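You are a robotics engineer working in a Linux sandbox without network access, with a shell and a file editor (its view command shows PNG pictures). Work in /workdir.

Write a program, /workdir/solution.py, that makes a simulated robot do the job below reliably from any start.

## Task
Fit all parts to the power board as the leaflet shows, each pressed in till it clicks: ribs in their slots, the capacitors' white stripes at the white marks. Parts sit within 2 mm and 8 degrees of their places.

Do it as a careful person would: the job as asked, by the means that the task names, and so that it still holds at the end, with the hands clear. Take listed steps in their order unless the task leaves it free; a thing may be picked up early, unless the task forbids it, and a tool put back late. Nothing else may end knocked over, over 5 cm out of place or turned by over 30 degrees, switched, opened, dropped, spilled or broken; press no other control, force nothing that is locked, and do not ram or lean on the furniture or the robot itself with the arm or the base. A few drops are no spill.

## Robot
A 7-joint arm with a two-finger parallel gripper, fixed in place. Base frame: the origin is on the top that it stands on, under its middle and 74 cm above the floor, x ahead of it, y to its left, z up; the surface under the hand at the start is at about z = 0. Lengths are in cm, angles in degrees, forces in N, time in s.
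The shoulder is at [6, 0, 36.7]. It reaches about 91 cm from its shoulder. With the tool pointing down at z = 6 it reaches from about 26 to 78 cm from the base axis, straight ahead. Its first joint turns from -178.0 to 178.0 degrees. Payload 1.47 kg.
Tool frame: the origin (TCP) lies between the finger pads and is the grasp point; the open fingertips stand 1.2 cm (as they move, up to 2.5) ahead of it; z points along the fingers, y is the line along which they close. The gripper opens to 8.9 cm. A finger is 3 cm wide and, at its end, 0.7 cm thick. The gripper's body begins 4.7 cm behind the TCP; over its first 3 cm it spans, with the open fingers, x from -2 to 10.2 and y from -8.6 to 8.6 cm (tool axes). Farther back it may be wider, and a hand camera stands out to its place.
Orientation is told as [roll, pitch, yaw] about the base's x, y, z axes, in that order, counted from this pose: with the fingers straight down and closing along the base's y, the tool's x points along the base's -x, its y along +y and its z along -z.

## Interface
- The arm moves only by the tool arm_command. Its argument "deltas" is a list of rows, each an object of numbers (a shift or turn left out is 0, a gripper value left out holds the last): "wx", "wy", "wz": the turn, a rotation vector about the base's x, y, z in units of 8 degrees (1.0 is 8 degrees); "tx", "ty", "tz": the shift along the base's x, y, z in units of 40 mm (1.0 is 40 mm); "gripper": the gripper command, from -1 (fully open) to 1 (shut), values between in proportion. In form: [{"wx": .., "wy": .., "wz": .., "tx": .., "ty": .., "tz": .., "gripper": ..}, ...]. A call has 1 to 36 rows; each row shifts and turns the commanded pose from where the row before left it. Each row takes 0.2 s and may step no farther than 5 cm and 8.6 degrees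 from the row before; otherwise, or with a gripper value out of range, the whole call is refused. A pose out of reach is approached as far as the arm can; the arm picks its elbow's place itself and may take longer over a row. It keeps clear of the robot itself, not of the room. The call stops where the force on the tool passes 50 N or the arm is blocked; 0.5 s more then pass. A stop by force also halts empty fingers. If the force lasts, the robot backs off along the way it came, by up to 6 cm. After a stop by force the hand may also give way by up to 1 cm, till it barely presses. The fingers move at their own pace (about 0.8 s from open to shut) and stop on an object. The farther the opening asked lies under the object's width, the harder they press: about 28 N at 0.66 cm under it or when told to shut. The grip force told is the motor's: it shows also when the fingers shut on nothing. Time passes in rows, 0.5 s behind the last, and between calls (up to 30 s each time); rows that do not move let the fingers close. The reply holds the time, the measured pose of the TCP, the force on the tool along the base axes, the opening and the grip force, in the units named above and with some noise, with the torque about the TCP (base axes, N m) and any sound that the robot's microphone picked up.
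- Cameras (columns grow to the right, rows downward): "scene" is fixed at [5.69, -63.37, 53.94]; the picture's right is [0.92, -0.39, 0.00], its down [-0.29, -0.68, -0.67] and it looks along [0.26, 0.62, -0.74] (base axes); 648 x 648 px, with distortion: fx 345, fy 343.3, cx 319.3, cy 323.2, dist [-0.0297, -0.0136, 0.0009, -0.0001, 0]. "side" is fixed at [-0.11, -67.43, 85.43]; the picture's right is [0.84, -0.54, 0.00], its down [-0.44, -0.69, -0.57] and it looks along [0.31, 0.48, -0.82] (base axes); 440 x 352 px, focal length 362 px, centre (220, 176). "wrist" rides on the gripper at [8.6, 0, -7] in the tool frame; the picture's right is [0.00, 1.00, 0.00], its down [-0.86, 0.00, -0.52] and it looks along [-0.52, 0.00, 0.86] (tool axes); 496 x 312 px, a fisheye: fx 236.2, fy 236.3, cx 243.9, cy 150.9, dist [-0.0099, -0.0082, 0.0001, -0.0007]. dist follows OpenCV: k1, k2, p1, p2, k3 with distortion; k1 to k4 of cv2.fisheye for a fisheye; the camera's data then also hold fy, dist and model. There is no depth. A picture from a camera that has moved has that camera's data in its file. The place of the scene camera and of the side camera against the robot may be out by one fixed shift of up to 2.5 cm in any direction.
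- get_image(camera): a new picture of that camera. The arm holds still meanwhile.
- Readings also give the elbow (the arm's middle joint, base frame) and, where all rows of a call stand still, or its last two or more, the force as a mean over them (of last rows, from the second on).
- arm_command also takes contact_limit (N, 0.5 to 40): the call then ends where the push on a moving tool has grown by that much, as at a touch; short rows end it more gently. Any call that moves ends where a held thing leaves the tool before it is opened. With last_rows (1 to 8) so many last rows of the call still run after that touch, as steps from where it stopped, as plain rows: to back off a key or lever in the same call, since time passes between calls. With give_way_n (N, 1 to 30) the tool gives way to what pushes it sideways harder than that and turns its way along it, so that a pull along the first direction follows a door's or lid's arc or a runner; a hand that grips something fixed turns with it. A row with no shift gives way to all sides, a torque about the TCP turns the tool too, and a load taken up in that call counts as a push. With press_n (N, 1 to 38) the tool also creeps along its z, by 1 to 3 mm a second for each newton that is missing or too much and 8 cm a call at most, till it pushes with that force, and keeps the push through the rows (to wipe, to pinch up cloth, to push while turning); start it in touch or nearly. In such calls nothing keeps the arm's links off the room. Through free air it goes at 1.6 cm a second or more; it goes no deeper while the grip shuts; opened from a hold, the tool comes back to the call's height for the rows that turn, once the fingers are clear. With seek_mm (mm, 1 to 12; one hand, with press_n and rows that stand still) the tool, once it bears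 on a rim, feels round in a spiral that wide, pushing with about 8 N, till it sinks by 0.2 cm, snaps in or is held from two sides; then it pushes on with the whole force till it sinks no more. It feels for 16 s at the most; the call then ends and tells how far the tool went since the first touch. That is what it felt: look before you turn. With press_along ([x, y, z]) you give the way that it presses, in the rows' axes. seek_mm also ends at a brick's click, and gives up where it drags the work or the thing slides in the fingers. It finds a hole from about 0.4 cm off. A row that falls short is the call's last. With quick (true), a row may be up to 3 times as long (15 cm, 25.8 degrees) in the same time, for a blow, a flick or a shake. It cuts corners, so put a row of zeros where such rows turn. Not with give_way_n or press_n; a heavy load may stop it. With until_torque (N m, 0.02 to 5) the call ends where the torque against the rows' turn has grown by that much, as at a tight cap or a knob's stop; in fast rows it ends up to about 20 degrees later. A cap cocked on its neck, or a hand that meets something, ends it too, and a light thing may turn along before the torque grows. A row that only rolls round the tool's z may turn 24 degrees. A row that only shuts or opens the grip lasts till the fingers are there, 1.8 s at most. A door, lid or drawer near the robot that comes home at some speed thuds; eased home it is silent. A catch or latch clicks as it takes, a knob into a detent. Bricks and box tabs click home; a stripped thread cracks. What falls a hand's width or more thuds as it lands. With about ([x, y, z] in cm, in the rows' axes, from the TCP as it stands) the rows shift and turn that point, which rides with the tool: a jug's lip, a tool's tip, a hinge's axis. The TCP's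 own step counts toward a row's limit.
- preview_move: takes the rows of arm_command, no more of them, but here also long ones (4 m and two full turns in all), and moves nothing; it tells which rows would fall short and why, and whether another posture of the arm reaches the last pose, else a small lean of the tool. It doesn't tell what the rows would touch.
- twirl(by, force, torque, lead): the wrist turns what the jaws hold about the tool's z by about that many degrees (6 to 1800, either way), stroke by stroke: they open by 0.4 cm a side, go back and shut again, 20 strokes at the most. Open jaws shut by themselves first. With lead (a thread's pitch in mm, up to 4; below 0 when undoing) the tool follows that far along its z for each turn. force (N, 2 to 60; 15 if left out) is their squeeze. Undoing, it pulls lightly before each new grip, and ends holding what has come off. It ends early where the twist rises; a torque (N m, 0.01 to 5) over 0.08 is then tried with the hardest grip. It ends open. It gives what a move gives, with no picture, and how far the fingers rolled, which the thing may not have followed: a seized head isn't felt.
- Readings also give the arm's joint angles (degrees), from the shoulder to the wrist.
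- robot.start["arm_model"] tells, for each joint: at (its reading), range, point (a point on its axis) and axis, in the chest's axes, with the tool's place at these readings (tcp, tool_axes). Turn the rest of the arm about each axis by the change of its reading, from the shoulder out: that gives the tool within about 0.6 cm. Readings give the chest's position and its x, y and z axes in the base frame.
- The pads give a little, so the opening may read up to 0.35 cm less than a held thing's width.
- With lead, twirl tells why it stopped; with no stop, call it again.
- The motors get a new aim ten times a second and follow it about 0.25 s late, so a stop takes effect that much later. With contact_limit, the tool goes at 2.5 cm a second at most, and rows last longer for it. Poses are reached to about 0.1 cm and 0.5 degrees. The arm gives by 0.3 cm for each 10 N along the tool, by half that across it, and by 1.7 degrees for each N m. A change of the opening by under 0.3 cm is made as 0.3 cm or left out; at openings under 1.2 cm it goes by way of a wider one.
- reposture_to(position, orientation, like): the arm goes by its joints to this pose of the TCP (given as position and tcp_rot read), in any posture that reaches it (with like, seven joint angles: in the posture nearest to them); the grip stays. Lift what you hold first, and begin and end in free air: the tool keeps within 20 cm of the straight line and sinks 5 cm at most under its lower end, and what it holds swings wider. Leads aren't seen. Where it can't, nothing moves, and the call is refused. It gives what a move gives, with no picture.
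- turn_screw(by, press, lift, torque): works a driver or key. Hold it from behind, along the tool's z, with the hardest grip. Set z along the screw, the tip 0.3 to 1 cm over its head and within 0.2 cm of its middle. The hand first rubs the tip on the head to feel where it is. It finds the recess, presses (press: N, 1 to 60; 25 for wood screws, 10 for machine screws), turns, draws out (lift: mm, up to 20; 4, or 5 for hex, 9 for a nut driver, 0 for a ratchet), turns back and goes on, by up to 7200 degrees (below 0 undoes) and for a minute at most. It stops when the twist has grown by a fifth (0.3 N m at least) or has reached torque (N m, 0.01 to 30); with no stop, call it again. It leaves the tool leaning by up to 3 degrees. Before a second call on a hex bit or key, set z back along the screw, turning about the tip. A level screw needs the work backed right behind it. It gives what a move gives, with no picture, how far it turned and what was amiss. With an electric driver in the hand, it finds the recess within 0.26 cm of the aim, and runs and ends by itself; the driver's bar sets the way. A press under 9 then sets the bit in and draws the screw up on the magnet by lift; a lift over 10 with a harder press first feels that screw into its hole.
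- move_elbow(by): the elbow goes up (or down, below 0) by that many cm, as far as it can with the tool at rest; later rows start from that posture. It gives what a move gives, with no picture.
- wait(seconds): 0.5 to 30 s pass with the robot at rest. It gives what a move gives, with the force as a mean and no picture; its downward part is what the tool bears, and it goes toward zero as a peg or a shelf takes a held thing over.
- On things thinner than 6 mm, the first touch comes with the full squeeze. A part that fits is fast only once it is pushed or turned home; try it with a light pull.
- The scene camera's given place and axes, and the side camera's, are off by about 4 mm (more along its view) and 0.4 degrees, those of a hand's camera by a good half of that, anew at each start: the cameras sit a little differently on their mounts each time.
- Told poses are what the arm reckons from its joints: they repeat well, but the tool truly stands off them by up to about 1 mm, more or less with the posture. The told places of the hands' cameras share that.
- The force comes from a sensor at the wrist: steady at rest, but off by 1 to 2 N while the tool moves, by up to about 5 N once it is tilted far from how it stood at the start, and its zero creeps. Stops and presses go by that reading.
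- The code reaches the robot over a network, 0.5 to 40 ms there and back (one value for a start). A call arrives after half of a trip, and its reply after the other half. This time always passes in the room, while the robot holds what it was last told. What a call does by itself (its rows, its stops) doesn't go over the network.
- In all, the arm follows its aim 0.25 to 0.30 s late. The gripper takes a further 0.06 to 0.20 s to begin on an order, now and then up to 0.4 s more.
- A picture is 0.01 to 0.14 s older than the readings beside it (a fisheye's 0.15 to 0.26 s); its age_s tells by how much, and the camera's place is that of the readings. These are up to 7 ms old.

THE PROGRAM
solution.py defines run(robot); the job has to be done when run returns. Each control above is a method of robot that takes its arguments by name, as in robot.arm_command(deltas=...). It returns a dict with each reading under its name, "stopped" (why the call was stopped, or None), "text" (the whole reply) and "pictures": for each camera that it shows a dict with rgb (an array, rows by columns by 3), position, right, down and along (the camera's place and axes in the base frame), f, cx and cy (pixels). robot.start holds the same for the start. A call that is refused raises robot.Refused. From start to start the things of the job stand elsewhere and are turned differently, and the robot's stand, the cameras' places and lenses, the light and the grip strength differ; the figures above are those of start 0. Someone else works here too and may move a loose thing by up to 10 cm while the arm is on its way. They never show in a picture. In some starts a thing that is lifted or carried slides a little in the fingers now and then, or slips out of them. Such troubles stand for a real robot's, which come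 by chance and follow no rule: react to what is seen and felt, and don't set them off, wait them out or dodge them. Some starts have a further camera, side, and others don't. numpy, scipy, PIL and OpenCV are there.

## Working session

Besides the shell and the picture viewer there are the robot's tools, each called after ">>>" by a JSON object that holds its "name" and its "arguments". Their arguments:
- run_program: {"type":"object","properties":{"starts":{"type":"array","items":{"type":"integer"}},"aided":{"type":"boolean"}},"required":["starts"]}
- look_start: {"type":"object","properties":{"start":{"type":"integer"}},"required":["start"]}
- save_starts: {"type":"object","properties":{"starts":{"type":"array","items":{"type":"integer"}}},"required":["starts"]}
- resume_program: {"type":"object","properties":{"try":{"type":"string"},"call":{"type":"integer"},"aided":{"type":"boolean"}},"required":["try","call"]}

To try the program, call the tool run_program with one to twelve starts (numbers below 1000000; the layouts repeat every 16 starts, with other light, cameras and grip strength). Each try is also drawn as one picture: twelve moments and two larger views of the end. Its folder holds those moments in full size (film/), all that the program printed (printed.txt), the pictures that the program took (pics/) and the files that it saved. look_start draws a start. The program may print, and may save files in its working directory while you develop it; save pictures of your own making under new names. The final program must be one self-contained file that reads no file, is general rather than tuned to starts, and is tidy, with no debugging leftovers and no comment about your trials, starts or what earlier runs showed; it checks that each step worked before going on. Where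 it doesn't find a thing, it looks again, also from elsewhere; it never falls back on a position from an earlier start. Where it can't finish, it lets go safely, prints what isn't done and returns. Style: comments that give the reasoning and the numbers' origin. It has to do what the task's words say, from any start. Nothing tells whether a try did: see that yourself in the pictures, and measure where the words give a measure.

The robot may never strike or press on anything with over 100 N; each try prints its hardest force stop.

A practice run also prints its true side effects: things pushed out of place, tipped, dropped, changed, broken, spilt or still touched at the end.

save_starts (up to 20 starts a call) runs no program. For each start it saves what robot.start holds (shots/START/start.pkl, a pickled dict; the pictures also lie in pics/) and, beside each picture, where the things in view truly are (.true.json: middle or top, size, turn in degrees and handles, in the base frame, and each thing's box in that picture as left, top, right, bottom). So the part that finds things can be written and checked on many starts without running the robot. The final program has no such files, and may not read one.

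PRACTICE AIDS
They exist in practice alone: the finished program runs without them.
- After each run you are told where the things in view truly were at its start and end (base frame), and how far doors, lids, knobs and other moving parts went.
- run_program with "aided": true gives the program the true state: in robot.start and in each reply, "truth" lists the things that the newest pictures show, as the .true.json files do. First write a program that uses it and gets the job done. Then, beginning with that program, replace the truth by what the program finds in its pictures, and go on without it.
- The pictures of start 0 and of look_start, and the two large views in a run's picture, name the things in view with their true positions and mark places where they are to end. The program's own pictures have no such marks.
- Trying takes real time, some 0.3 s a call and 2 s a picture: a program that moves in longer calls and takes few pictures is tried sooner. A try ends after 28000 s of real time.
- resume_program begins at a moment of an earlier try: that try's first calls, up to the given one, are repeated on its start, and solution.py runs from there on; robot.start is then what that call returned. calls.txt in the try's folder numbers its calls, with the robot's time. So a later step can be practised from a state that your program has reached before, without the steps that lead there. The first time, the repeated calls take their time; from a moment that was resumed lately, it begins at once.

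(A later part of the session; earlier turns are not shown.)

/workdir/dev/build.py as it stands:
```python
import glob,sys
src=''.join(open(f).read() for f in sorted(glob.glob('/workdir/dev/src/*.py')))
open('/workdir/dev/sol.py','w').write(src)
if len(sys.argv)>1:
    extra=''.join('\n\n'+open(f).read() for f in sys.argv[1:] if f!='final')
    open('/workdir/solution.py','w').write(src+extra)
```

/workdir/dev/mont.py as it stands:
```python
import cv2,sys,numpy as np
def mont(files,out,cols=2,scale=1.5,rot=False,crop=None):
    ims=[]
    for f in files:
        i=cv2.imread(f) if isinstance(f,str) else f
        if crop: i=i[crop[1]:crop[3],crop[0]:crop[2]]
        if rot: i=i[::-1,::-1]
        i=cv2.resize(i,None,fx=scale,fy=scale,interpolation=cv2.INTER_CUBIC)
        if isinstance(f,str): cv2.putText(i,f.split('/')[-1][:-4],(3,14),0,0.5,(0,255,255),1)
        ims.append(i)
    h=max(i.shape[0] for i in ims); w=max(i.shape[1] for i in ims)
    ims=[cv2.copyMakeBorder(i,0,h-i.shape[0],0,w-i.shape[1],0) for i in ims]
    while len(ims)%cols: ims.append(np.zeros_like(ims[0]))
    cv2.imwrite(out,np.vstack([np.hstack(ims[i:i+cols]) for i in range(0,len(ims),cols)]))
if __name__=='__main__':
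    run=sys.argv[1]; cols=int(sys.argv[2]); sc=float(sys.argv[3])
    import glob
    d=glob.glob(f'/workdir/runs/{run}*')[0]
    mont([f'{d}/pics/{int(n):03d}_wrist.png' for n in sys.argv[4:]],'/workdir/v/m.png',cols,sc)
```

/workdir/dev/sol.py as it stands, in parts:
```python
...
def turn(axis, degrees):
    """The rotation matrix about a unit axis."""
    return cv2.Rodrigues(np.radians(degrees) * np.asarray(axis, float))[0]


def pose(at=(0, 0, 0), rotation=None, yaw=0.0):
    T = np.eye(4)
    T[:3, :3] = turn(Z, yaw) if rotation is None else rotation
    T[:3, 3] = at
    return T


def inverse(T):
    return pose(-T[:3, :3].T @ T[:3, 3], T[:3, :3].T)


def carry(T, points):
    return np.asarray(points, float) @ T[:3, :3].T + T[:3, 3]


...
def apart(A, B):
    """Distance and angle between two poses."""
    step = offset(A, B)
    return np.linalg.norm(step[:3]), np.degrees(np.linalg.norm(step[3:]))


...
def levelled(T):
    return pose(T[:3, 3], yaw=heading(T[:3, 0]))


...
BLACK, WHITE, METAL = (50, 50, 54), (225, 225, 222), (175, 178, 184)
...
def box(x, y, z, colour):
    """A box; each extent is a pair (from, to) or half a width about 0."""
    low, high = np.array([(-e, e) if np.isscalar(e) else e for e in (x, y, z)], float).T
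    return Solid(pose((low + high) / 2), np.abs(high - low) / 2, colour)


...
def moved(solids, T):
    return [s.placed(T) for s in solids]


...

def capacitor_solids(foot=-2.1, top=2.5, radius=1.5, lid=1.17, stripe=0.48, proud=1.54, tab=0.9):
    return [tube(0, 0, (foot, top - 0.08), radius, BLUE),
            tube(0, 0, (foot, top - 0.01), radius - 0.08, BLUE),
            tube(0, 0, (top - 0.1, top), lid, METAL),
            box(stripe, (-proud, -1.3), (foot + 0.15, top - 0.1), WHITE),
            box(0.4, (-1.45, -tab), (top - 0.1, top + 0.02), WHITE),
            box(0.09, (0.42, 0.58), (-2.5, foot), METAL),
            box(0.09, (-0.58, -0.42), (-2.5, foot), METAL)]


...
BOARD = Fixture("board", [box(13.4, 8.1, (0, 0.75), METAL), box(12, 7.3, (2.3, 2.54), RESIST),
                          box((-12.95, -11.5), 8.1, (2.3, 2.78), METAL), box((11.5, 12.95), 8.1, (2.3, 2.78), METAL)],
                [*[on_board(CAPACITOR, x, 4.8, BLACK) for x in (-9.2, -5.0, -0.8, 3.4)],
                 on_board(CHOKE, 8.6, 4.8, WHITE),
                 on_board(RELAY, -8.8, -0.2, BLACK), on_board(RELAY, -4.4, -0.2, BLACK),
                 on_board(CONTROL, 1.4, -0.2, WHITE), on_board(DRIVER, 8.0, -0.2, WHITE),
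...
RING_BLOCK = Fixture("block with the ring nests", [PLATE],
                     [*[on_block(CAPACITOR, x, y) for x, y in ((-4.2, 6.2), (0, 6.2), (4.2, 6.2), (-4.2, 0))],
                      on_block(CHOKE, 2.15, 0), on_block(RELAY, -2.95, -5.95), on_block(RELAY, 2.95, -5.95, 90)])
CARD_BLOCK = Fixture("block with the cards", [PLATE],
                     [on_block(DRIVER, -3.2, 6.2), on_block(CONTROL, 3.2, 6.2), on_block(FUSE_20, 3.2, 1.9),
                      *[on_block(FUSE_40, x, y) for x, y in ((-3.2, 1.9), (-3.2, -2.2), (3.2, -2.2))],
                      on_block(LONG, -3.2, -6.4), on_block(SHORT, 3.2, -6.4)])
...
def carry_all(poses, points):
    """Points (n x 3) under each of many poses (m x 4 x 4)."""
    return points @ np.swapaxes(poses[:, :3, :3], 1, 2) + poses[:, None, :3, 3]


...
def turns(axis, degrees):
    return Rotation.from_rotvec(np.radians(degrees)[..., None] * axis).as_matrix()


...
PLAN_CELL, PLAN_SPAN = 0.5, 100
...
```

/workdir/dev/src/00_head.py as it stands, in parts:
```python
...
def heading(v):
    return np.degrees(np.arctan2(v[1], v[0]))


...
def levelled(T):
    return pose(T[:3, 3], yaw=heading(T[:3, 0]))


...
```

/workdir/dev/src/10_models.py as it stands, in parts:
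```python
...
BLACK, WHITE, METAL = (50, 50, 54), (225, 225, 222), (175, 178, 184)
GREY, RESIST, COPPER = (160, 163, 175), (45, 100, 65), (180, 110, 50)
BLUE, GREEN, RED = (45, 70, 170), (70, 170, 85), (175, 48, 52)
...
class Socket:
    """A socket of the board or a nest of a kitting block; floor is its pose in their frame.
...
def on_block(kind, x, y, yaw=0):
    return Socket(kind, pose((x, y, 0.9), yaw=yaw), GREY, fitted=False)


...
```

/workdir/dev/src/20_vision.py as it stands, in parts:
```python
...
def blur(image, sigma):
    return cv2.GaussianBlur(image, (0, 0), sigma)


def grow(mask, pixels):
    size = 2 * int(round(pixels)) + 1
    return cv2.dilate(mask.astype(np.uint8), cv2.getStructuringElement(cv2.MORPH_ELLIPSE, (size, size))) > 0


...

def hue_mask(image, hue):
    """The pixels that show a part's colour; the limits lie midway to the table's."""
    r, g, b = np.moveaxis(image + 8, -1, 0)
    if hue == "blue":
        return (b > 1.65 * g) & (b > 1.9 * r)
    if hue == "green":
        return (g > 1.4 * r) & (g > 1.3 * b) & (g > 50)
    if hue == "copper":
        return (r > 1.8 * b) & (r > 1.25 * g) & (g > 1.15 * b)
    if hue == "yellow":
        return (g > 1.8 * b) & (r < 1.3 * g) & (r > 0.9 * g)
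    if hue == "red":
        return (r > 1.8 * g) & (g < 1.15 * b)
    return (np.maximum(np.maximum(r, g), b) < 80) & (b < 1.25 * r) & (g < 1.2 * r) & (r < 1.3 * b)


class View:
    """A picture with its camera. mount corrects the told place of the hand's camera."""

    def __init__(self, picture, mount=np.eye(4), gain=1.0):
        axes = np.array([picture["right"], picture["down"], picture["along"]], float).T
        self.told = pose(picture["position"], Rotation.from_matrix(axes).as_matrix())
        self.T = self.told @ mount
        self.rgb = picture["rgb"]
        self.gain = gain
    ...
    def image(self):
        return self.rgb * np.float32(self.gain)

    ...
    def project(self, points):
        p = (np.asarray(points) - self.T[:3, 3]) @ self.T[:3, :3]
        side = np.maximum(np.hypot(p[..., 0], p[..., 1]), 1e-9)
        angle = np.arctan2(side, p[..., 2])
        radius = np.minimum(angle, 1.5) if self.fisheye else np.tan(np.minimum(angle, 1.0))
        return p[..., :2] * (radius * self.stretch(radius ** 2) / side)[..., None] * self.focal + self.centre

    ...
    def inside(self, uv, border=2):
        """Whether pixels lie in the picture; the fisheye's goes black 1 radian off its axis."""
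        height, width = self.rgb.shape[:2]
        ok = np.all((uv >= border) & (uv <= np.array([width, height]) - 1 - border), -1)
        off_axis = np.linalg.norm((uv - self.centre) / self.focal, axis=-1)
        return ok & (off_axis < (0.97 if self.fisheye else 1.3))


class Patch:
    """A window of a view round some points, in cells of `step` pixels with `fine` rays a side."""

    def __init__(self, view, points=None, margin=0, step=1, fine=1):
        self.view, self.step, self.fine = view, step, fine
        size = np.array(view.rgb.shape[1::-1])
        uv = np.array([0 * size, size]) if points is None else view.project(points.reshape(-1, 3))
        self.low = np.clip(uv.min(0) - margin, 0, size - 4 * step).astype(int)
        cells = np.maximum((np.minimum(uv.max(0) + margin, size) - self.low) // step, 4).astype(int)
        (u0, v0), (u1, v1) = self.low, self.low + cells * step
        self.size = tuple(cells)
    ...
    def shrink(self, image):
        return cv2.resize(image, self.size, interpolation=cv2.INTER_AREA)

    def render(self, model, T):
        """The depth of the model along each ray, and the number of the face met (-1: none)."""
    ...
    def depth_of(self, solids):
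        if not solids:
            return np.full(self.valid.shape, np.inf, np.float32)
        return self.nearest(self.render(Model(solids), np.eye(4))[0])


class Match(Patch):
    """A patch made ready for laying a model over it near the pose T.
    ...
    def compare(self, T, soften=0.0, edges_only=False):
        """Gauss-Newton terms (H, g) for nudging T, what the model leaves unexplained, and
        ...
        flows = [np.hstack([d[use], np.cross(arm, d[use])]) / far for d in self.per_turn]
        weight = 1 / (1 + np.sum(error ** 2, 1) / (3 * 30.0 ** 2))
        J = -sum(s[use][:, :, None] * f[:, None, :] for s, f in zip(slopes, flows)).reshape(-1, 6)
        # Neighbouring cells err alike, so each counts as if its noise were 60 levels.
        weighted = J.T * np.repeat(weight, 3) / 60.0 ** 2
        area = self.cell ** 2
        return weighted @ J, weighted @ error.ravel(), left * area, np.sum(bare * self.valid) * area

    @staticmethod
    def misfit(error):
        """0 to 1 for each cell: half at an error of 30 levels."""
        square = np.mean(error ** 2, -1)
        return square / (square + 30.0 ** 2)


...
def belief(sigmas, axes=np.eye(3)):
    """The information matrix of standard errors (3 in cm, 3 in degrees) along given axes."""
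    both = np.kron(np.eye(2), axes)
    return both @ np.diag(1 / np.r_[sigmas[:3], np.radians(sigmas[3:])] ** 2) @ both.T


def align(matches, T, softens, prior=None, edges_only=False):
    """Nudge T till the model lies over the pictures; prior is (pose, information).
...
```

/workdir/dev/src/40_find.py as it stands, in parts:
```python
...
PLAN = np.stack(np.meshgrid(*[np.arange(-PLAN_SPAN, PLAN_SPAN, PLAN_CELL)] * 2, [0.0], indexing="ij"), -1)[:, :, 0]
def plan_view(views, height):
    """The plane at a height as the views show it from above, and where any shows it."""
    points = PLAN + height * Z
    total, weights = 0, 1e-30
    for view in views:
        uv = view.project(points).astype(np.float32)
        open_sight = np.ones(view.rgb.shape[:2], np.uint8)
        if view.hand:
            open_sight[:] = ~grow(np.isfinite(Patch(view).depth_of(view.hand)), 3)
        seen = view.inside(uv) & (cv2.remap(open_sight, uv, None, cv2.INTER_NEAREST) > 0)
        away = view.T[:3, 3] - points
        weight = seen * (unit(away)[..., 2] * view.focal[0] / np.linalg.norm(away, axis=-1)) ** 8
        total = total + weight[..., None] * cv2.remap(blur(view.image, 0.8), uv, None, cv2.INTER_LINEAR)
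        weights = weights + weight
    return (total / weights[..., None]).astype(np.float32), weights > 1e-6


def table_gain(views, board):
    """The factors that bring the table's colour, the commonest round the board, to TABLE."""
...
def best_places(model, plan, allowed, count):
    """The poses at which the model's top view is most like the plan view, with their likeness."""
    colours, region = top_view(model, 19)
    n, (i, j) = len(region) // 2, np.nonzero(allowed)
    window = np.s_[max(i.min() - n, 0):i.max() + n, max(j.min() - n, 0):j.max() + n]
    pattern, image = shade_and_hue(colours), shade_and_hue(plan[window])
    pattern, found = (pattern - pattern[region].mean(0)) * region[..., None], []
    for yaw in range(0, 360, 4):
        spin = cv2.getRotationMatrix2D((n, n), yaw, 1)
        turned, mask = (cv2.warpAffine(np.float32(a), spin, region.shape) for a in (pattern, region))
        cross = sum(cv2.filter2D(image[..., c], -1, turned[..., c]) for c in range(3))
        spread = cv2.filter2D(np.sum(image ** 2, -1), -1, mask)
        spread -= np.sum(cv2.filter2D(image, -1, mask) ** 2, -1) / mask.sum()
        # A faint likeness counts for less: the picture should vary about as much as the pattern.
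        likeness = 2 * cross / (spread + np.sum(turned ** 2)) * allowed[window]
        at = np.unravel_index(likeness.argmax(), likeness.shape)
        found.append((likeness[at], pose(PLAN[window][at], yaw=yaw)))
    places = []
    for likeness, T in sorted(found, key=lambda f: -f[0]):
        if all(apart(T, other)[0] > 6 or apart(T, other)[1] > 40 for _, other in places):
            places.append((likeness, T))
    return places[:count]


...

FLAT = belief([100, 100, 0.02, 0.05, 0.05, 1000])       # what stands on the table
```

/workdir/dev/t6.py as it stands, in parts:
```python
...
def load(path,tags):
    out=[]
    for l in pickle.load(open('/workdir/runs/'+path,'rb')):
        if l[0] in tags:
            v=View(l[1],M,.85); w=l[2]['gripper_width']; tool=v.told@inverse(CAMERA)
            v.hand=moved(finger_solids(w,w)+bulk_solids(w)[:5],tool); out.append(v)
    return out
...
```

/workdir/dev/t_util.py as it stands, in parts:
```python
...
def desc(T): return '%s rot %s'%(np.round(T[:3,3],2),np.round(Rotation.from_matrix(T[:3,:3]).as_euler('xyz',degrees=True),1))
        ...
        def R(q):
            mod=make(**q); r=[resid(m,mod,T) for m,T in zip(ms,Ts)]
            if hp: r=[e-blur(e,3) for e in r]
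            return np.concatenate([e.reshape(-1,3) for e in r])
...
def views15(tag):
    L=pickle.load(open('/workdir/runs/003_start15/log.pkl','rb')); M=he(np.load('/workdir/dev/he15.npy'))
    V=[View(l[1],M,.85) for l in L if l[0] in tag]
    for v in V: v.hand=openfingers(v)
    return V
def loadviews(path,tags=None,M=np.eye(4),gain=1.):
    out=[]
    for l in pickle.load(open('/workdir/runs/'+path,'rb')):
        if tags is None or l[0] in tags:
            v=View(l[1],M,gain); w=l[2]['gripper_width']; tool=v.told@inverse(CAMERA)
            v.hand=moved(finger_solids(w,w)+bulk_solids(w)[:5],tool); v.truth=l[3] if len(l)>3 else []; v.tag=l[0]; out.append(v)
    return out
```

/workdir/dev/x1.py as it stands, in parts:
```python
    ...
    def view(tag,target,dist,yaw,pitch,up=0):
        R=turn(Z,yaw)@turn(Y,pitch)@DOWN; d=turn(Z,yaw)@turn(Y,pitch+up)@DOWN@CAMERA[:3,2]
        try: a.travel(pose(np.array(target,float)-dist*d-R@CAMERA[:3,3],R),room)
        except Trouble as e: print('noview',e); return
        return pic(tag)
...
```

```bash
cd /workdir/dev; python3 - <<'E'
s=open('src/20_vision.py').read()
s=s.replace('''    @staticmethod
    def misfit(error):''','''    def details(self, T, rim):
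        """The fine detail of the model and of the picture, rim cm inside the model's outline."""
        self.compare(T)
        faces = self.render(self.model, T)[1]
        inner = self.visible & ~grow(self.shrink(np.float32(faces < 0)) > 0.5, rim / self.cell)
        shades = self.model.colours * np.resize(np.float32([0.6, 0.6, 1]), len(self.model.colours))[:, None]
        images = [np.log(image + 20) for image in (blur(self.shrink(shades[faces]), 0.8), self.image)]
        return np.array([(image - blur(image, 0.7 / self.cell))[inner].ravel() for image in images])

    @staticmethod
    def misfit(error):''')
open('src/20_vision.py','w').write(s)
s=open('src/40_find.py').read()
s=s.replace('''    return (total / weights[..., None]).astype(np.float32), weights > 1e-6
''','''    seen = weights > 1e-6
    plan = (total / weights[..., None]).astype(np.float32)
    plan[~seen] = plan[seen].mean(0)
    return plan, seen
''')
s=s.replace('''FLAT = belief([100, 100, 0.02, 0.05, 0.05, 1000])       # what stands on the table
''','''FLAT = belief([100, 100, 0.02, 0.05, 0.05, 1000])       # what stands on the table


def fit_fixture(fixture, views, T, others=(), rounds=8):
    """Align a fixture; gives its fit and how well the details agree (a correlation)."""
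    matches = [Match(view, fixture, T, others, step=1 + (apart(view.T, T)[0] < 28), slack=1) for view in views]
    fit = align(matches, T, np.linspace(1, 0, rounds), (T, FLAT), edges_only=True)
    a, b = np.hstack([m.details(fit.T, 2.3 if fixture is BOARD else 0.6) for m in matches])
    return fit, a @ b / np.sqrt((a @ a + 1) * (b @ b + 1))


def find_fixture(fixture, views, allowed, others=()):
    """Where the views show a fixture best, and the agreement there."""
    plan, seen = plan_view(views, fixture.sockets[0].floor[2, 3] + 0.4)
    found = [(-1, None)]
    for _, T in best_places(fixture, plan, allowed & seen, 4) if np.any(allowed & seen) else ():
        nearest = sorted((v for v in views if v.inside(v.project(T[:3, 3]))), key=lambda v: apart(v.T, T)[0])
        for way in (T, T @ pose(yaw=180)):
            fit, agreement = fit_fixture(fixture, nearest[:2] or views, way, others)
            found.append((agreement, levelled(fit.T)))
    return max(found, key=lambda f: f[0])
''')
open('src/40_find.py','w').write(s)
E
python3 build.py; cat > t10.py <<'E'
from t_util import *
B={0:(32,-29,-90),1:(24,-24,-136),2:(31,-34,178),3:(34,40,-90),4:(32,-33,180),7:(32,-33,180),5:(45,5,-135),6:(36,-34,178),8:(45,-4,-135),9:(34,31,-90),10:(50,7,-135),11:(42,-33,180),12:(39,34,-2),13:(34,-29,180),14:(36,-34,178),15:(36,-34,180)}
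out={}
for s in (1,2,6,9,12,14):
    V=loadviews('009_start%d/log.pkl'%s); b=pose((*B[s][:2],0),yaw=B[s][2]); t=time.time()
    g=table_gain(V,b)
    for v in V: v.gain=g
    a,b=find_fixture(BOARD,V,np.linalg.norm(PLAN-b[:3,3],axis=-1)<10); print(s,g,'%.2f'%a,desc(b))
    x,y,_=np.moveaxis(carry(inverse(b),PLAN),-1,0); out[s]=(g,b,{})
    for fx in (RING_BLOCK,CARD_BLOCK):
        a,T=find_fixture(fx,V,(np.abs(x)<45)&(y>-25)&(y<15)&((np.abs(x)>18)|(y<-13)),moved(BOARD.hull,b))
        print('   %.2f'%a,desc(inverse(b)@T),desc(T)); out[s][2][fx.name]=T
    print('   ',{(tuple(t['centre']),t['yaw']) for v in V for t in v.truth if 'kit' in t['name']},'%.1f'%(time.time()-t))
pickle.dump(out,open('fix9.pkl','wb'))
E
python3 t10.py
```

```text
1 [1.479 1.454 1.435] 0.65 [ 24.66 -23.88  -0.22] rot [   0.     0.  -135.5]
   0.09 [-25.28  -5.36   0.17] rot [ 0.   0.  -0.5] [38.93 -2.33 -0.05] rot [   0.    0. -136.]
   0.23 [25.75  1.42  0.19] rot [ 0.   0.  23.1] [  7.3  -42.95  -0.03] rot [   0.     0.  -112.3]
    {((7.3, -42.4, 1.4), -112.0), ((38.8, -2.1, 1.3), -136.0)} 15.8
2 [1.03  1.058 1.115] 0.69 [ 31.04 -34.26  -0.1 ] rot [  0.    0.  179.9]
   0.71 [-23.74  -1.54   0.05] rot [0.  0.  0.6] [ 54.78 -32.78  -0.05] rot [   0.     0.  -179.6]
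   0.12 [-26.62  -4.14   0.11] rot [ 0.   0.  90.1] [ 57.67 -30.19   0.01] rot [  0.   0. -90.]
    {((54.8, -32.8, 1.3), 180.0)} 15.3
6 [1.086 0.982 0.895] 0.75 [ 35.91 -34.15  -0.21] rot [   0.     0.  -179.7]
   0.10 [-23.76  -0.69   0.2 ] rot [0.  0.  7.9] [ 59.67 -33.35  -0.01] rot [   0.     0.  -171.9]
   0.20 [-26.25   1.32   0.19] rot [  0.    0.  -89.1] [ 62.16 -35.36  -0.02] rot [ 0.   0.  91.2]
    {((10.7, -23.3, 1.4), -153.0)} 13.8
9 [1.135 1.133 1.121] 0.65 [34.22 31.53  0.34] rot [  0.    0.  -90.1]
   0.17 [-24.65  -4.47  -0.35] rot [  0.    0.  -83.9] [29.79 56.19 -0.01] rot [   0.    0. -174.]
   0.08 [-23.92  -6.17  -0.31] rot [0. 0. 2.] [28.09 55.45  0.03] rot [  0.    0.  -88.1]
    {((32.8, 54.8, 1.3), -90.0), ((31.5, 8.6, 1.4), -97.0)} 15.0
12 [1.196 1.155 1.089] 0.77 [38.95 34.3  -0.06] rot [ 0.   0.  -0.1]
   0.09 [-37.92 -22.86   0.06] rot [  0.   0. -88.] [ 0.99 11.5  -0.  ] rot [  0.   0. -88.]
   0.08 [-38.21 -22.64   0.06] rot [ 0.   0.  90.9] [ 0.7  11.72  0.  ] rot [ 0.   0.  90.8]
    {((61.9, 25.8, 1.4), 4.0), ((15.2, 32.8, 1.3), 0.0)} 12.5
14 [1.166 1.171 1.113] 0.61 [ 35.8  -34.16  -0.22] rot [  0.    0.  179.7]
   0.72 [-23.75  -1.66   0.1 ] rot [0.  0.  0.4] [ 59.57 -32.63  -0.12] rot [   0.     0.  -179.9]
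   0.13 [-26.6   -4.21   0.21] rot [ 0.  0. 91.] [ 62.43 -30.1   -0.01] rot [  0.    0.  -89.3]
    {((15.2, -26.7, 1.4), 179.0), ((59.8, -32.8, 1.3), -180.0)} 11.7
```

```bash
cd /workdir/dev; cat > t11.py <<'E'
from t_util import *
F=pickle.load(open('fix9.pkl','rb')); o=[]
for s in (1,6,9,12):
    g,b,_=F[s]; V=loadviews('009_start%d/log.pkl'%s,gain=g)
    plan,seen=plan_view(V,1.3)
    x,y=np.meshgrid(np.arange(-50,50,.2),np.arange(25,-28,-.2)); P=carry(b,np.stack([x,y,0*x],-1))
    uv=((P[...,1::-1]+PLAN_SPAN)/PLAN_CELL).astype(np.float32)
    o.append(cv2.remap(plan,uv,None,cv2.INTER_LINEAR).clip(0,255).astype(np.uint8)[...,::-1])
mont(o,'../v/m.png',2,1)
E
python3 t11.py
```

```text
(no output)
```

View /workdir/v/m.png

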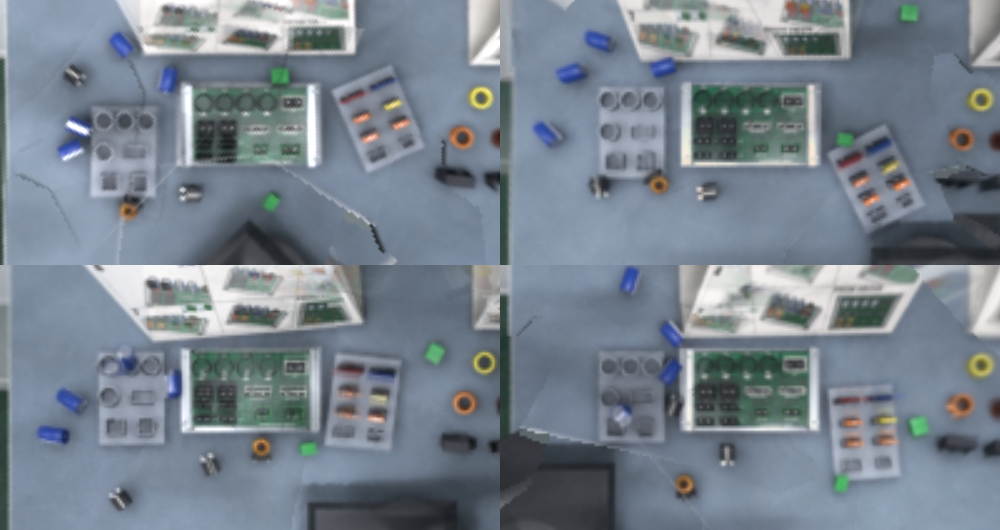

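```bash
cd /workdir/dev; python3 - <<'E'
s=open('src/10_models.py').read()
s=s.replace("return Socket(kind, pose((x, y, 0.9), yaw=yaw), GREY, fitted=False)","return Socket(kind, pose((x, y, 0.9), yaw=yaw), NEST, fitted=False)")
s=s.replace("GREY, RESIST, COPPER = (160, 163, 175), (45, 100, 65), (180, 110, 50)","GREY, NEST, RESIST, COPPER = (150, 153, 168), (122, 124, 138), (45, 100, 65), (180, 110, 50)")
open('src/10_models.py','w').write(s)
s=open('src/40_find.py').read()
s=s.replace('''    pattern, found = (pattern''','''    image = np.clip(image, pattern.min((0, 1)), pattern.max((0, 1)))    # or bright parts would rule
    pattern, found = (pattern''')
s=s.replace("depth_of(view.hand)), 3)","depth_of(view.hand)), 8)")
s=s.replace("found.append((agreement, levelled(fit.T)))","found.append((agreement, levelled(fit.T)))\n            DBG.append((_, agreement, fit))")
s=s.replace("FLAT = belief","DBG=[]\nFLAT = belief")
open('src/40_find.py','w').write(s)
s=open('src/00_head.py').read()
s=s.replace("return pose(T[:3, 3], yaw=heading(T[:3, 0]))","return pose(T[:3, 3] * [1, 1, 0], yaw=heading(T[:3, 0]))")
open('src/00_head.py','w').write(s)
s=open('t10.py').read()
s=s.replace("        print('   %.2f'%a,desc(inverse(b)@T),desc(T));","        print('   ',' '.join('%.2f/%.2f(%d,%d,%d)'%(l,g,*f.T[:2,3],heading(f.T[:3,0])) for l,g,f in DBG[-8:]));")
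open('t10.py','w').write(s)
E
python3 build.py; python3 t10.py
```

```text
1 [1.481 1.455 1.435] 0.65 [ 24.66 -23.88  -0.  ] rot [   0.     0.  -135.5]
    0.63/0.14(38,-2,-136) 0.63/0.04(39,-2,43) 0.62/0.06(6,-42,-112) 0.62/0.05(6,-42,67) 0.56/0.05(6,-42,67) 0.56/0.06(6,-42,-112) 0.46/0.04(39,-2,43) 0.46/0.14(38,-2,-136)
    0.75/0.35(7,-42,-112) 0.75/0.17(7,-42,67) 0.71/0.17(7,-42,67) 0.71/0.35(7,-42,-112) 0.49/0.12(38,-2,-134) 0.49/0.06(38,-2,43) 0.46/0.06(38,-2,43) 0.46/0.12(38,-2,-134)
    {((7.3, -42.4, 1.4), -112.0), ((38.8, -2.1, 1.3), -136.0)} 14.9
2 [1.028 1.056 1.113] 0.69 [ 31.04 -34.26  -0.  ] rot [  0.    0.  179.9]
    0.74/0.73(54,-32,-179) 0.74/0.06(55,-32,1) 0.59/0.06(55,-32,1) 0.59/0.73(54,-32,-179) 0.56/0.10(4,-26,152) 0.56/0.05(5,-26,-27) 0.51/0.06(5,-26,-27) 0.51/0.10(4,-26,152)
    0.66/0.33(4,-26,153) 0.66/0.19(4,-26,-26) 0.65/0.21(4,-26,-27) 0.65/0.33(4,-26,152) 0.52/0.12(55,-32,-179) 0.52/0.06(55,-32,0) 0.50/0.08(55,-32,0) 0.50/0.15(55,-32,-179)
    {((54.8, -32.8, 1.3), 180.0)} 13.1
6 [1.087 0.982 0.895] 0.75 [ 35.91 -34.15  -0.  ] rot [   0.     0.  -179.7]
    0.60/0.69(59,-32,-179) 0.60/0.14(59,-32,0) 0.54/0.03(10,-23,-152) 0.54/-0.04(10,-23,27) 0.46/-0.03(10,-23,26) 0.46/0.04(10,-23,-152) 0.46/-0.06(12,-20,117) 0.46/0.06(12,-20,-63)
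    0.67/0.42(10,-23,-152) 0.67/0.36(10,-23,27) 0.65/0.36(10,-23,27) 0.65/0.42(10,-23,-152) 0.39/0.15(58,-35,91) 0.39/0.15(58,-35,-87) 0.39/0.25(62,-35,-88) 0.39/0.17(62,-35,91)
    {((10.7, -23.3, 1.4), -153.0)} 11.8
9 [1.133 1.131 1.12 ] 0.65 [34.22 31.53  0.  ] rot [  0.    0.  -90.1]
    0.61/0.60(32,55,-89) 0.61/0.08(32,55,90) 0.51/-0.02(31,9,82) 0.51/0.05(31,9,-97) 0.51/0.05(31,9,-97) 0.51/-0.01(31,9,81) 0.46/0.12(30,53,-179) 0.46/0.10(30,52,0)
    0.71/0.43(32,9,-97) 0.71/0.23(31,9,82) 0.70/0.23(31,9,82) 0.70/0.43(32,9,-97) 0.39/0.06(30,53,175) 0.39/0.08(30,54,-4) 0.36/0.11(30,58,-4) 0.36/0.09(30,57,176)
    {((32.8, 54.8, 1.3), -90.0), ((31.5, 8.6, 1.4), -97.0)} 13.1
12 [1.2   1.159 1.092] 0.77 [38.95 34.3  -0.  ] rot [ 0.   0.  -0.1]
    0.63/0.37(15,33,0) 0.63/0.01(14,32,179) 0.54/0.08(62,25,4) 0.54/0.07(61,25,-177) 0.53/0.06(61,25,-177) 0.53/0.08(62,25,4) 0.53/0.01(14,32,179) 0.53/0.37(15,33,0)
    0.70/0.52(61,26,3) 0.70/0.42(61,25,-176) 0.69/0.42(61,25,-176) 0.69/0.52(61,26,3) 0.36/0.06(60,28,91) 0.36/0.04(60,28,-89) 0.36/0.03(60,28,-92) 0.36/0.03(59,28,88)
    {((61.9, 25.8, 1.4), 4.0), ((15.2, 32.8, 1.3), 0.0)} 15.0
14 [1.169 1.173 1.115] 0.61 [ 35.81 -34.16  -0.  ] rot [  0.    0.  179.7]
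    0.71/0.71(59,-32,-179) 0.71/0.09(59,-32,0) 0.54/0.04(59,-32,0) 0.54/0.67(59,-32,-179) 0.50/0.11(57,-30,91) 0.50/-0.02(56,-30,-88) 0.42/0.13(62,-30,-91) 0.42/0.08(62,-30,89)
    0.57/0.34(15,-26,178) 0.57/0.24(15,-26,-2) 0.56/0.24(15,-26,-2) 0.56/0.34(15,-26,178) 0.39/0.19(57,-35,90) 0.39/0.12(57,-35,-87) 0.39/0.16(62,-30,-90) 0.39/0.09(62,-30,89)
    {((15.2, -26.7, 1.4), 179.0), ((59.8, -32.8, 1.3), -180.0)} 14.8
```

```bash
cd /workdir/dev; python3 - <<'E'
s=open('src/40_find.py').read()
s=s.replace("\n            DBG.append((_, agreement, fit))","").replace("DBG=[]\n","")
i=s.index('def find_fixture')
s=s[:i]+'''def find_fixture(fixture, views, allowed, others=()):
    """Where the views show a fixture best: its pose, likeness and agreement."""
    plan, seen = plan_view(views, fixture.sockets[0].floor[2, 3] + 0.4)
    found = [(None, 0, 0)]
    for likeness, T in best_places(fixture, plan, allowed & seen, 3) if np.any(allowed & seen) else ():
        nearest = sorted((v for v in views if v.inside(v.project(T[:3, 3]))), key=lambda v: apart(v.T, T)[0])
        for way in (T, T @ pose(yaw=180)):
            fit, agreement = fit_fixture(fixture, nearest[:2] or views, way, others)
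            found.append((levelled(fit.T), likeness, agreement))
    return max(found, key=lambda f: f[1] + f[2])


# A leaflet is an A3 card that leans back by 27 degrees on a fold. Its origin is the middle
# of its lower edge, with y to the back.
LEAFLET_FACE = pose(rotation=turn(X, 63.2))
LEAFLET = [box(21, (0, 29.7), (-0.3, 0), WHITE).placed(LEAFLET_FACE), box(21, (13, 19.3), (0, 26.5), WHITE)]


def find_leaflets(views, board):
    """The leaflets behind the board: white margins, with the table before and beside them."""
    along, up = np.linspace(-20, 20, 11), (1.5, 4, 6.5)
    inner = [(x, 0.9, 0) for x in along] + [(x, y, 0) for x in (-20.2, 20.2) for y in up]
    outer = [(x, -0.9, 0) for x in along] + [(x, y, 0) for x in (-21.9, 21.9) for y in up]
    points = carry(LEAFLET_FACE, inner + outer)
    whites = []
    for view in views:
        r, g, b = np.moveaxis(view.image, -1, 0)
        white = blur(np.clip((r - 155) / 25, 0, 1) * (r > 0.92 * b) * (r < 1.3 * b), 1.0)
        whites.append(np.where(view.open_sight(), white, np.nan))

    def scores(places):
        poses = np.tile(board, (len(places), 1, 1))
        poses[:, :3, 3] = carry(board, places * [1, 1, 0])
        poses[:, :3, :3] = board[:3, :3] @ turns(Z, places[:, 2])
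        placed, total, count = carry_all(poses, points), 0, 0.5
        for view, white in zip(views, whites):
            contrast = np.subtract(*np.split(view.sample(white, placed), 2, axis=1))
            total, count = total + np.nan_to_num(contrast), count + np.isfinite(contrast)
        return poses, np.mean(total / count, 1)

    def grid(*ranges):
        return np.stack(np.meshgrid(*ranges), -1).reshape(-1, 3)

    places = grid(np.arange(-14, 85, 2.0), np.arange(6, 28, 1.0), np.arange(-24, 25, 4.0))
    rough, found = scores(places)[1], []
    for _ in range(2):
        poses, fine = scores(places[rough.argmax()] + grid(*np.outer((4, 1.2, 4), np.linspace(-1, 1, 11))))
        found.append((poses[fine.argmax()], fine.max()))
        rough[np.abs(places[:, 0] - places[rough.argmax(), 0]) < 42] = -1
    return found
'''
s=s.replace('''        uv = view.project(points).astype(np.float32)
        open_sight = np.ones(view.rgb.shape[:2], np.uint8)
        if view.hand:
            open_sight[:] = ~grow(np.isfinite(Patch(view).depth_of(view.hand)), 8)
        seen = view.inside(uv) & (cv2.remap(open_sight, uv, None, cv2.INTER_NEAREST) > 0)
''','''        uv = view.project(points).astype(np.float32)
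        seen = view.sample(view.open_sight(), points, False)
''')
open('src/40_find.py','w').write(s)
s=open('src/20_vision.py').read()
s=s.replace('''

class Patch:''','''
    def open_sight(self):
        """The pixels that show the room, well clear of the hand."""
        whole = Patch(self)
        return whole.valid & ~grow(np.isfinite(whole.depth_of(self.hand)), 8)

    def sample(self, image, points, outside=np.nan):
        """An image's values where points appear in it."""
        uv = self.project(points)
        u, v = np.moveaxis(np.clip(uv + 0.5, 0, np.subtract(image.shape[::-1], 1)).astype(int), -1, 0)
        return np.where(self.inside(uv), image[v, u], outside)


class Patch:''',1)
open('src/20_vision.py','w').write(s)
E
python3 build.py; cat > t11.py <<'E'
from t_util import *
F=pickle.load(open('fix9.pkl','rb')); o=[]
for s in (1,2,6,9,12,14):
    g,b,_=F[s]; V=loadviews('009_start%d/log.pkl'%s,gain=g); t=time.time()
    V=[v for v in V if np.linalg.norm(v.T[:2,3]-b[:2,3])<50]
    L=find_leaflets(V,b)
    print(s,[(desc(inverse(b)@T),round(sc,2)) for T,sc in L],'%.1f'%(time.time()-t))
    print('    ',{desc(inverse(b)@pose(t['centre'],yaw=t['yaw'])@pose((0,-9.65,0))) for v in V for t in v.truth if 'leaf' in t['name']})
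    v=min(V,key=lambda v:np.linalg.norm(v.T[:3,3]-carry(b,[35,10,0])))
    im=v.image.clip(0,255).astype(np.uint8)[...,::-1].copy()
    m=np.isfinite(Patch(v).depth_of([x for T,_ in L for x in moved(LEAFLET,T)])); im[m&grow(~m,1)]=(0,0,255); o.append(im)
mont(o,'../v/m.png',3,.75)
E
python3 t11.py
```

```text
1 [('[-0.8  14.24  0.  ] rot [0. 0. 0.]', np.float64(0.75)), ('[65.6  12.48  0.  ] rot [0. 0. 0.]', np.float64(0.57))] 0.8
     {'[-0.56 14.14 13.3 ] rot [0.  0.  0.5]'}
2 [('[ 8.8  10.24  0.  ] rot [ 0.  0. -8.]', np.float64(0.65)), ('[66.   12.24  0.  ] rot [0. 0. 0.]', np.float64(0.45))] 0.7
     {'[ 8.87 10.1  13.3 ] rot [ 0.   0.  -7.9]'}
6 [('[65.2 12.   0. ] rot [0. 0. 0.]', np.float64(0.49)), ('[-1.2  13.48  0.  ] rot [0. 0. 0.]', np.float64(0.69))] 0.7
     {'[-1.23 13.3  13.3 ] rot [ 0.   0.  -0.3]'}
9 [('[ 1.2  11.76  0.  ] rot [0.  0.  4.8]', np.float64(0.69)), ('[66.   12.24  0.  ] rot [ 0.   0.  -0.8]', np.float64(0.48))] 0.5
     {'[ 1.88 11.36 13.3 ] rot [0.  0.  4.1]'}
12 [('[ 7.2  11.24  0.  ] rot [0.  0.  0.8]', np.float64(0.75)), ('[65.2  11.76  0.  ] rot [ 0.   0.  -1.6]', np.float64(0.27))] 0.6
     {'[ 7.76 11.07 13.3 ] rot [0.  0.  2.1]'}
14 [('[ 6.   13.52  0.  ] rot [0.  0.  3.2]', np.float64(0.68)), ('[65.2  12.24  0.  ] rot [0. 0. 0.]', np.float64(0.52))] 0.5
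     {'[ 5.84 13.63 13.3 ] rot [0.  0.  3.3]'}
```

View /workdir/v/m.png

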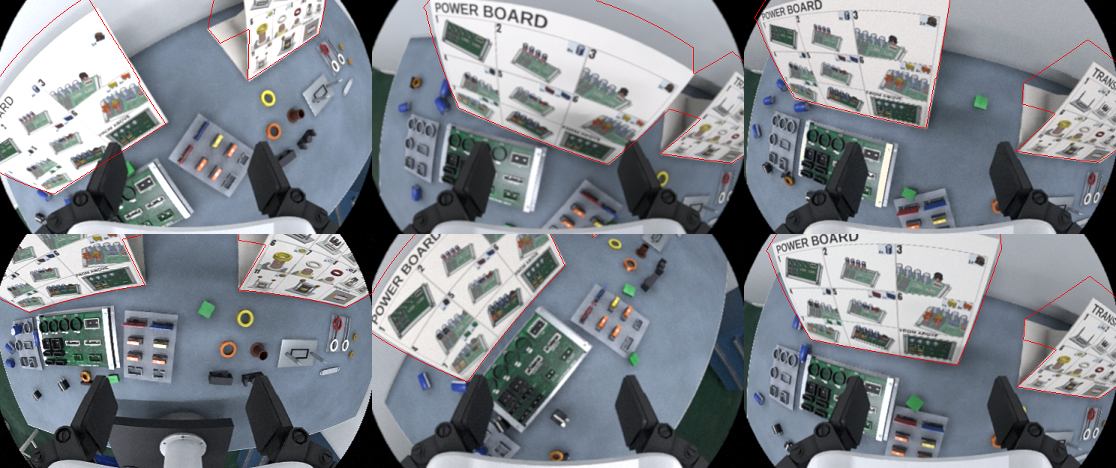

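```bash
cd /workdir/dev; cat > t11.py <<'E'
from t_util import *
F=pickle.load(open('fix9.pkl','rb')); S={}
for s in (1,2,6,9,12,14):
    g,b,_=F[s]; V=loadviews('009_start%d/log.pkl'%s,gain=g); R={}
    for v in V:
        op=v.open_sight()
        def px(p,r=1):
            u=v.project(np.array(p,float))
            if not v.inside(u,5) or not op[int(u[1]),int(u[0])] or np.linalg.norm(v.T[:3,3]-p)>58: return None
            return np.median(v.image[int(u[1]+.5)-r:int(u[1]+.5)+r+1,int(u[0]+.5)-r:int(u[0]+.5)+r+1].reshape(-1,3),0)
        for t in v.truth:
            p=np.array(t['centre']); 
            if 'fuse' in t['name']: p[2]+=1.2
            if 'choke' in t['name']: continue
            c=px(p,3 if t['name'] in('relay','capacitor') else 1)
            if c is not None: R.setdefault(t['name'],[]).append(c)
        for n,p in (('pcb',[5,-2.3,2.54]),('pcb',[-1,-5,2.54]),('table',[0,-22,0]),('table',[-40,-15,0]),('plate',[-24,-4.5,.9])):
            c=px(carry(b,p))
            if c is not None: R.setdefault(n,[]).append(c)
    for n,c in R.items(): S.setdefault(n.replace('short ','').replace('long ',''),[]).extend(c)
for n,c in S.items():
    c=np.array(c); d=c+8
    print('%-16s'%n[:16],len(c),'rgb',np.round(np.median(c,0)),'max',np.round(np.percentile(c.max(1),[5,95])),'r/g',np.round(np.percentile(d[:,0]/d[:,1],[3,25,50,75,97]),2),'b/g',np.round(np.percentile(d[:,2]/d[:,1],[3,25,50,75,97]),2))
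E
python3 t11.py
```

```text
control card     14 rgb [44. 54. 95.] max [ 65. 118.] r/g [0.69 0.76 0.82 0.83 0.89] b/g [1.33 1.4  1.56 1.67 1.76]
driver card      17 rgb [84. 43. 48.] max [ 55. 128.] r/g [1.22 1.44 1.66 1.79 1.88] b/g [1.07 1.08 1.09 1.11 1.14]
orange fuse      39 rgb [246. 173. 142.] max [205. 273.] r/g [1.17 1.33 1.42 1.48 1.61] b/g [0.66 0.79 0.83 0.88 0.93]
yellow fuse      11 rgb [234. 219. 122.] max [197. 261.] r/g [1.01 1.06 1.08 1.09 1.1 ] b/g [0.47 0.56 0.6  0.69 0.87]
kitting block    13 rgb [120. 127. 140.] max [105. 177.] r/g [0.94 0.95 0.95 0.95 0.96] b/g [1.08 1.09 1.1  1.1  1.11]
pcb              36 rgb [ 78. 114.  93.] max [ 78. 169.] r/g [0.54 0.63 0.76 0.82 0.9 ] b/g [0.75 0.8  0.86 0.93 0.97]
capacitor        49 rgb [ 67.  91. 177.] max [132. 266.] r/g [0.69 0.75 0.77 0.8  0.98] b/g [1.07 1.75 1.87 1.92 2.05]
relay            35 rgb [103. 106. 109.] max [ 45. 138.] r/g [0.95 0.98 0.99 1.   1.01] b/g [1.   1.02 1.03 1.05 1.13]
power board leaf 7 rgb [235. 231. 229.] max [218. 265.] r/g [0.98 1.   1.01 1.01 1.02] b/g [0.97 1.   1.   1.01 1.03]
plate            19 rgb [156. 165. 182.] max [115. 202.] r/g [0.88 0.94 0.95 0.95 0.96] b/g [1.08 1.09 1.09 1.1  1.49]
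table            31 rgb [125. 140. 163.] max [ 66. 191.] r/g [0.85 0.9  0.9  0.91 0.91] b/g [1.1  1.12 1.12 1.13 1.2 ]
terminal block   26 rgb [ 74. 171.  99.] max [143. 206.] r/g [0.41 0.45 0.47 0.52 0.63] b/g [0.55 0.58 0.6  0.64 0.74]
transformer leaf 1 rgb [205. 205. 206.] max [206. 206.] r/g [1. 1. 1. 1. 1.] b/g [1.01 1.01 1.01 1.01 1.01]
clamp bar        1 rgb [153. 160. 168.] max [168. 168.] r/g [0.96 0.96 0.96 0.96 0.96] b/g [1.05 1.05 1.05 1.05 1.05]
ferrite core     1 rgb [73. 74. 82.] max [82. 82.] r/g [0.99 0.99 0.99 0.99 0.99] b/g [1.1 1.1 1.1 1.1 1.1]
```

```bash
cd /workdir/dev; python3 - <<'E'
s=open('src/20_vision.py').read()
i=s.index('def hue_mask'); j=s.index('class View')
s=s[:i]+'''def hue_mask(image, hue):
    """The pixels that show a part's colour. The limits lie midway between its ratios of red
    and blue to green and those of the table (0.9, 1.12) or of the board (0.6, 0.8)."""
    r, g, b = np.moveaxis(image + 8, -1, 0)
    r, b = r / g, b / g
    if hue == "blue":
        return (b > 1.45) & (r < 1.0)
    if hue == "green":
        return (r < 0.66) & (b < 0.7) & (g > 70)
    if hue == "copper":
        return (r > 1.2) & (b < 0.9)
    if hue == "yellow":
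        return (r > 0.9) & (r <= 1.2) & (b < 0.7)
    if hue == "red":
        return (r > 1.35) & (b >= 0.9)
    return (r > 0.87) & (r < 1.15) & (b > 0.9) & (b < 1.25) & (g < np.where(b < 1.08 * r, 110, 62))


'''+s[j:]
open('src/20_vision.py','w').write(s)
E
python3 build.py; cat > t11.py <<'E'
from t_util import *
F=pickle.load(open('fix9.pkl','rb')); o=[]
C=dict(blue=(255,0,0),green=(0,255,0),copper=(0,140,255),yellow=(0,255,255),red=(0,0,255),black=(255,0,255))
def masks(v):
    im=(v.image*.6).clip(0,255).astype(np.uint8)[...,::-1].copy(); b=blur(v.image,.7)
    for h,c in C.items(): im[hue_mask(b,h)&v.open_sight()]=c
    return im
for s in (1,2,9,12):
    g,b,_=F[s]; V=loadviews('009_start%d/log.pkl'%s,gain=g)
    v=min(V[:5],key=lambda v:np.linalg.norm(v.T[:3,3]-carry(b,[-5,-12,0]))); o.append(masks(v))
V=views15(('relay','choke'))
o+=[masks(V[0]),masks(V[-1])]
mont(o,'../v/m.png',2,1)
E
python3 t11.py
```

```text
(no output)
```

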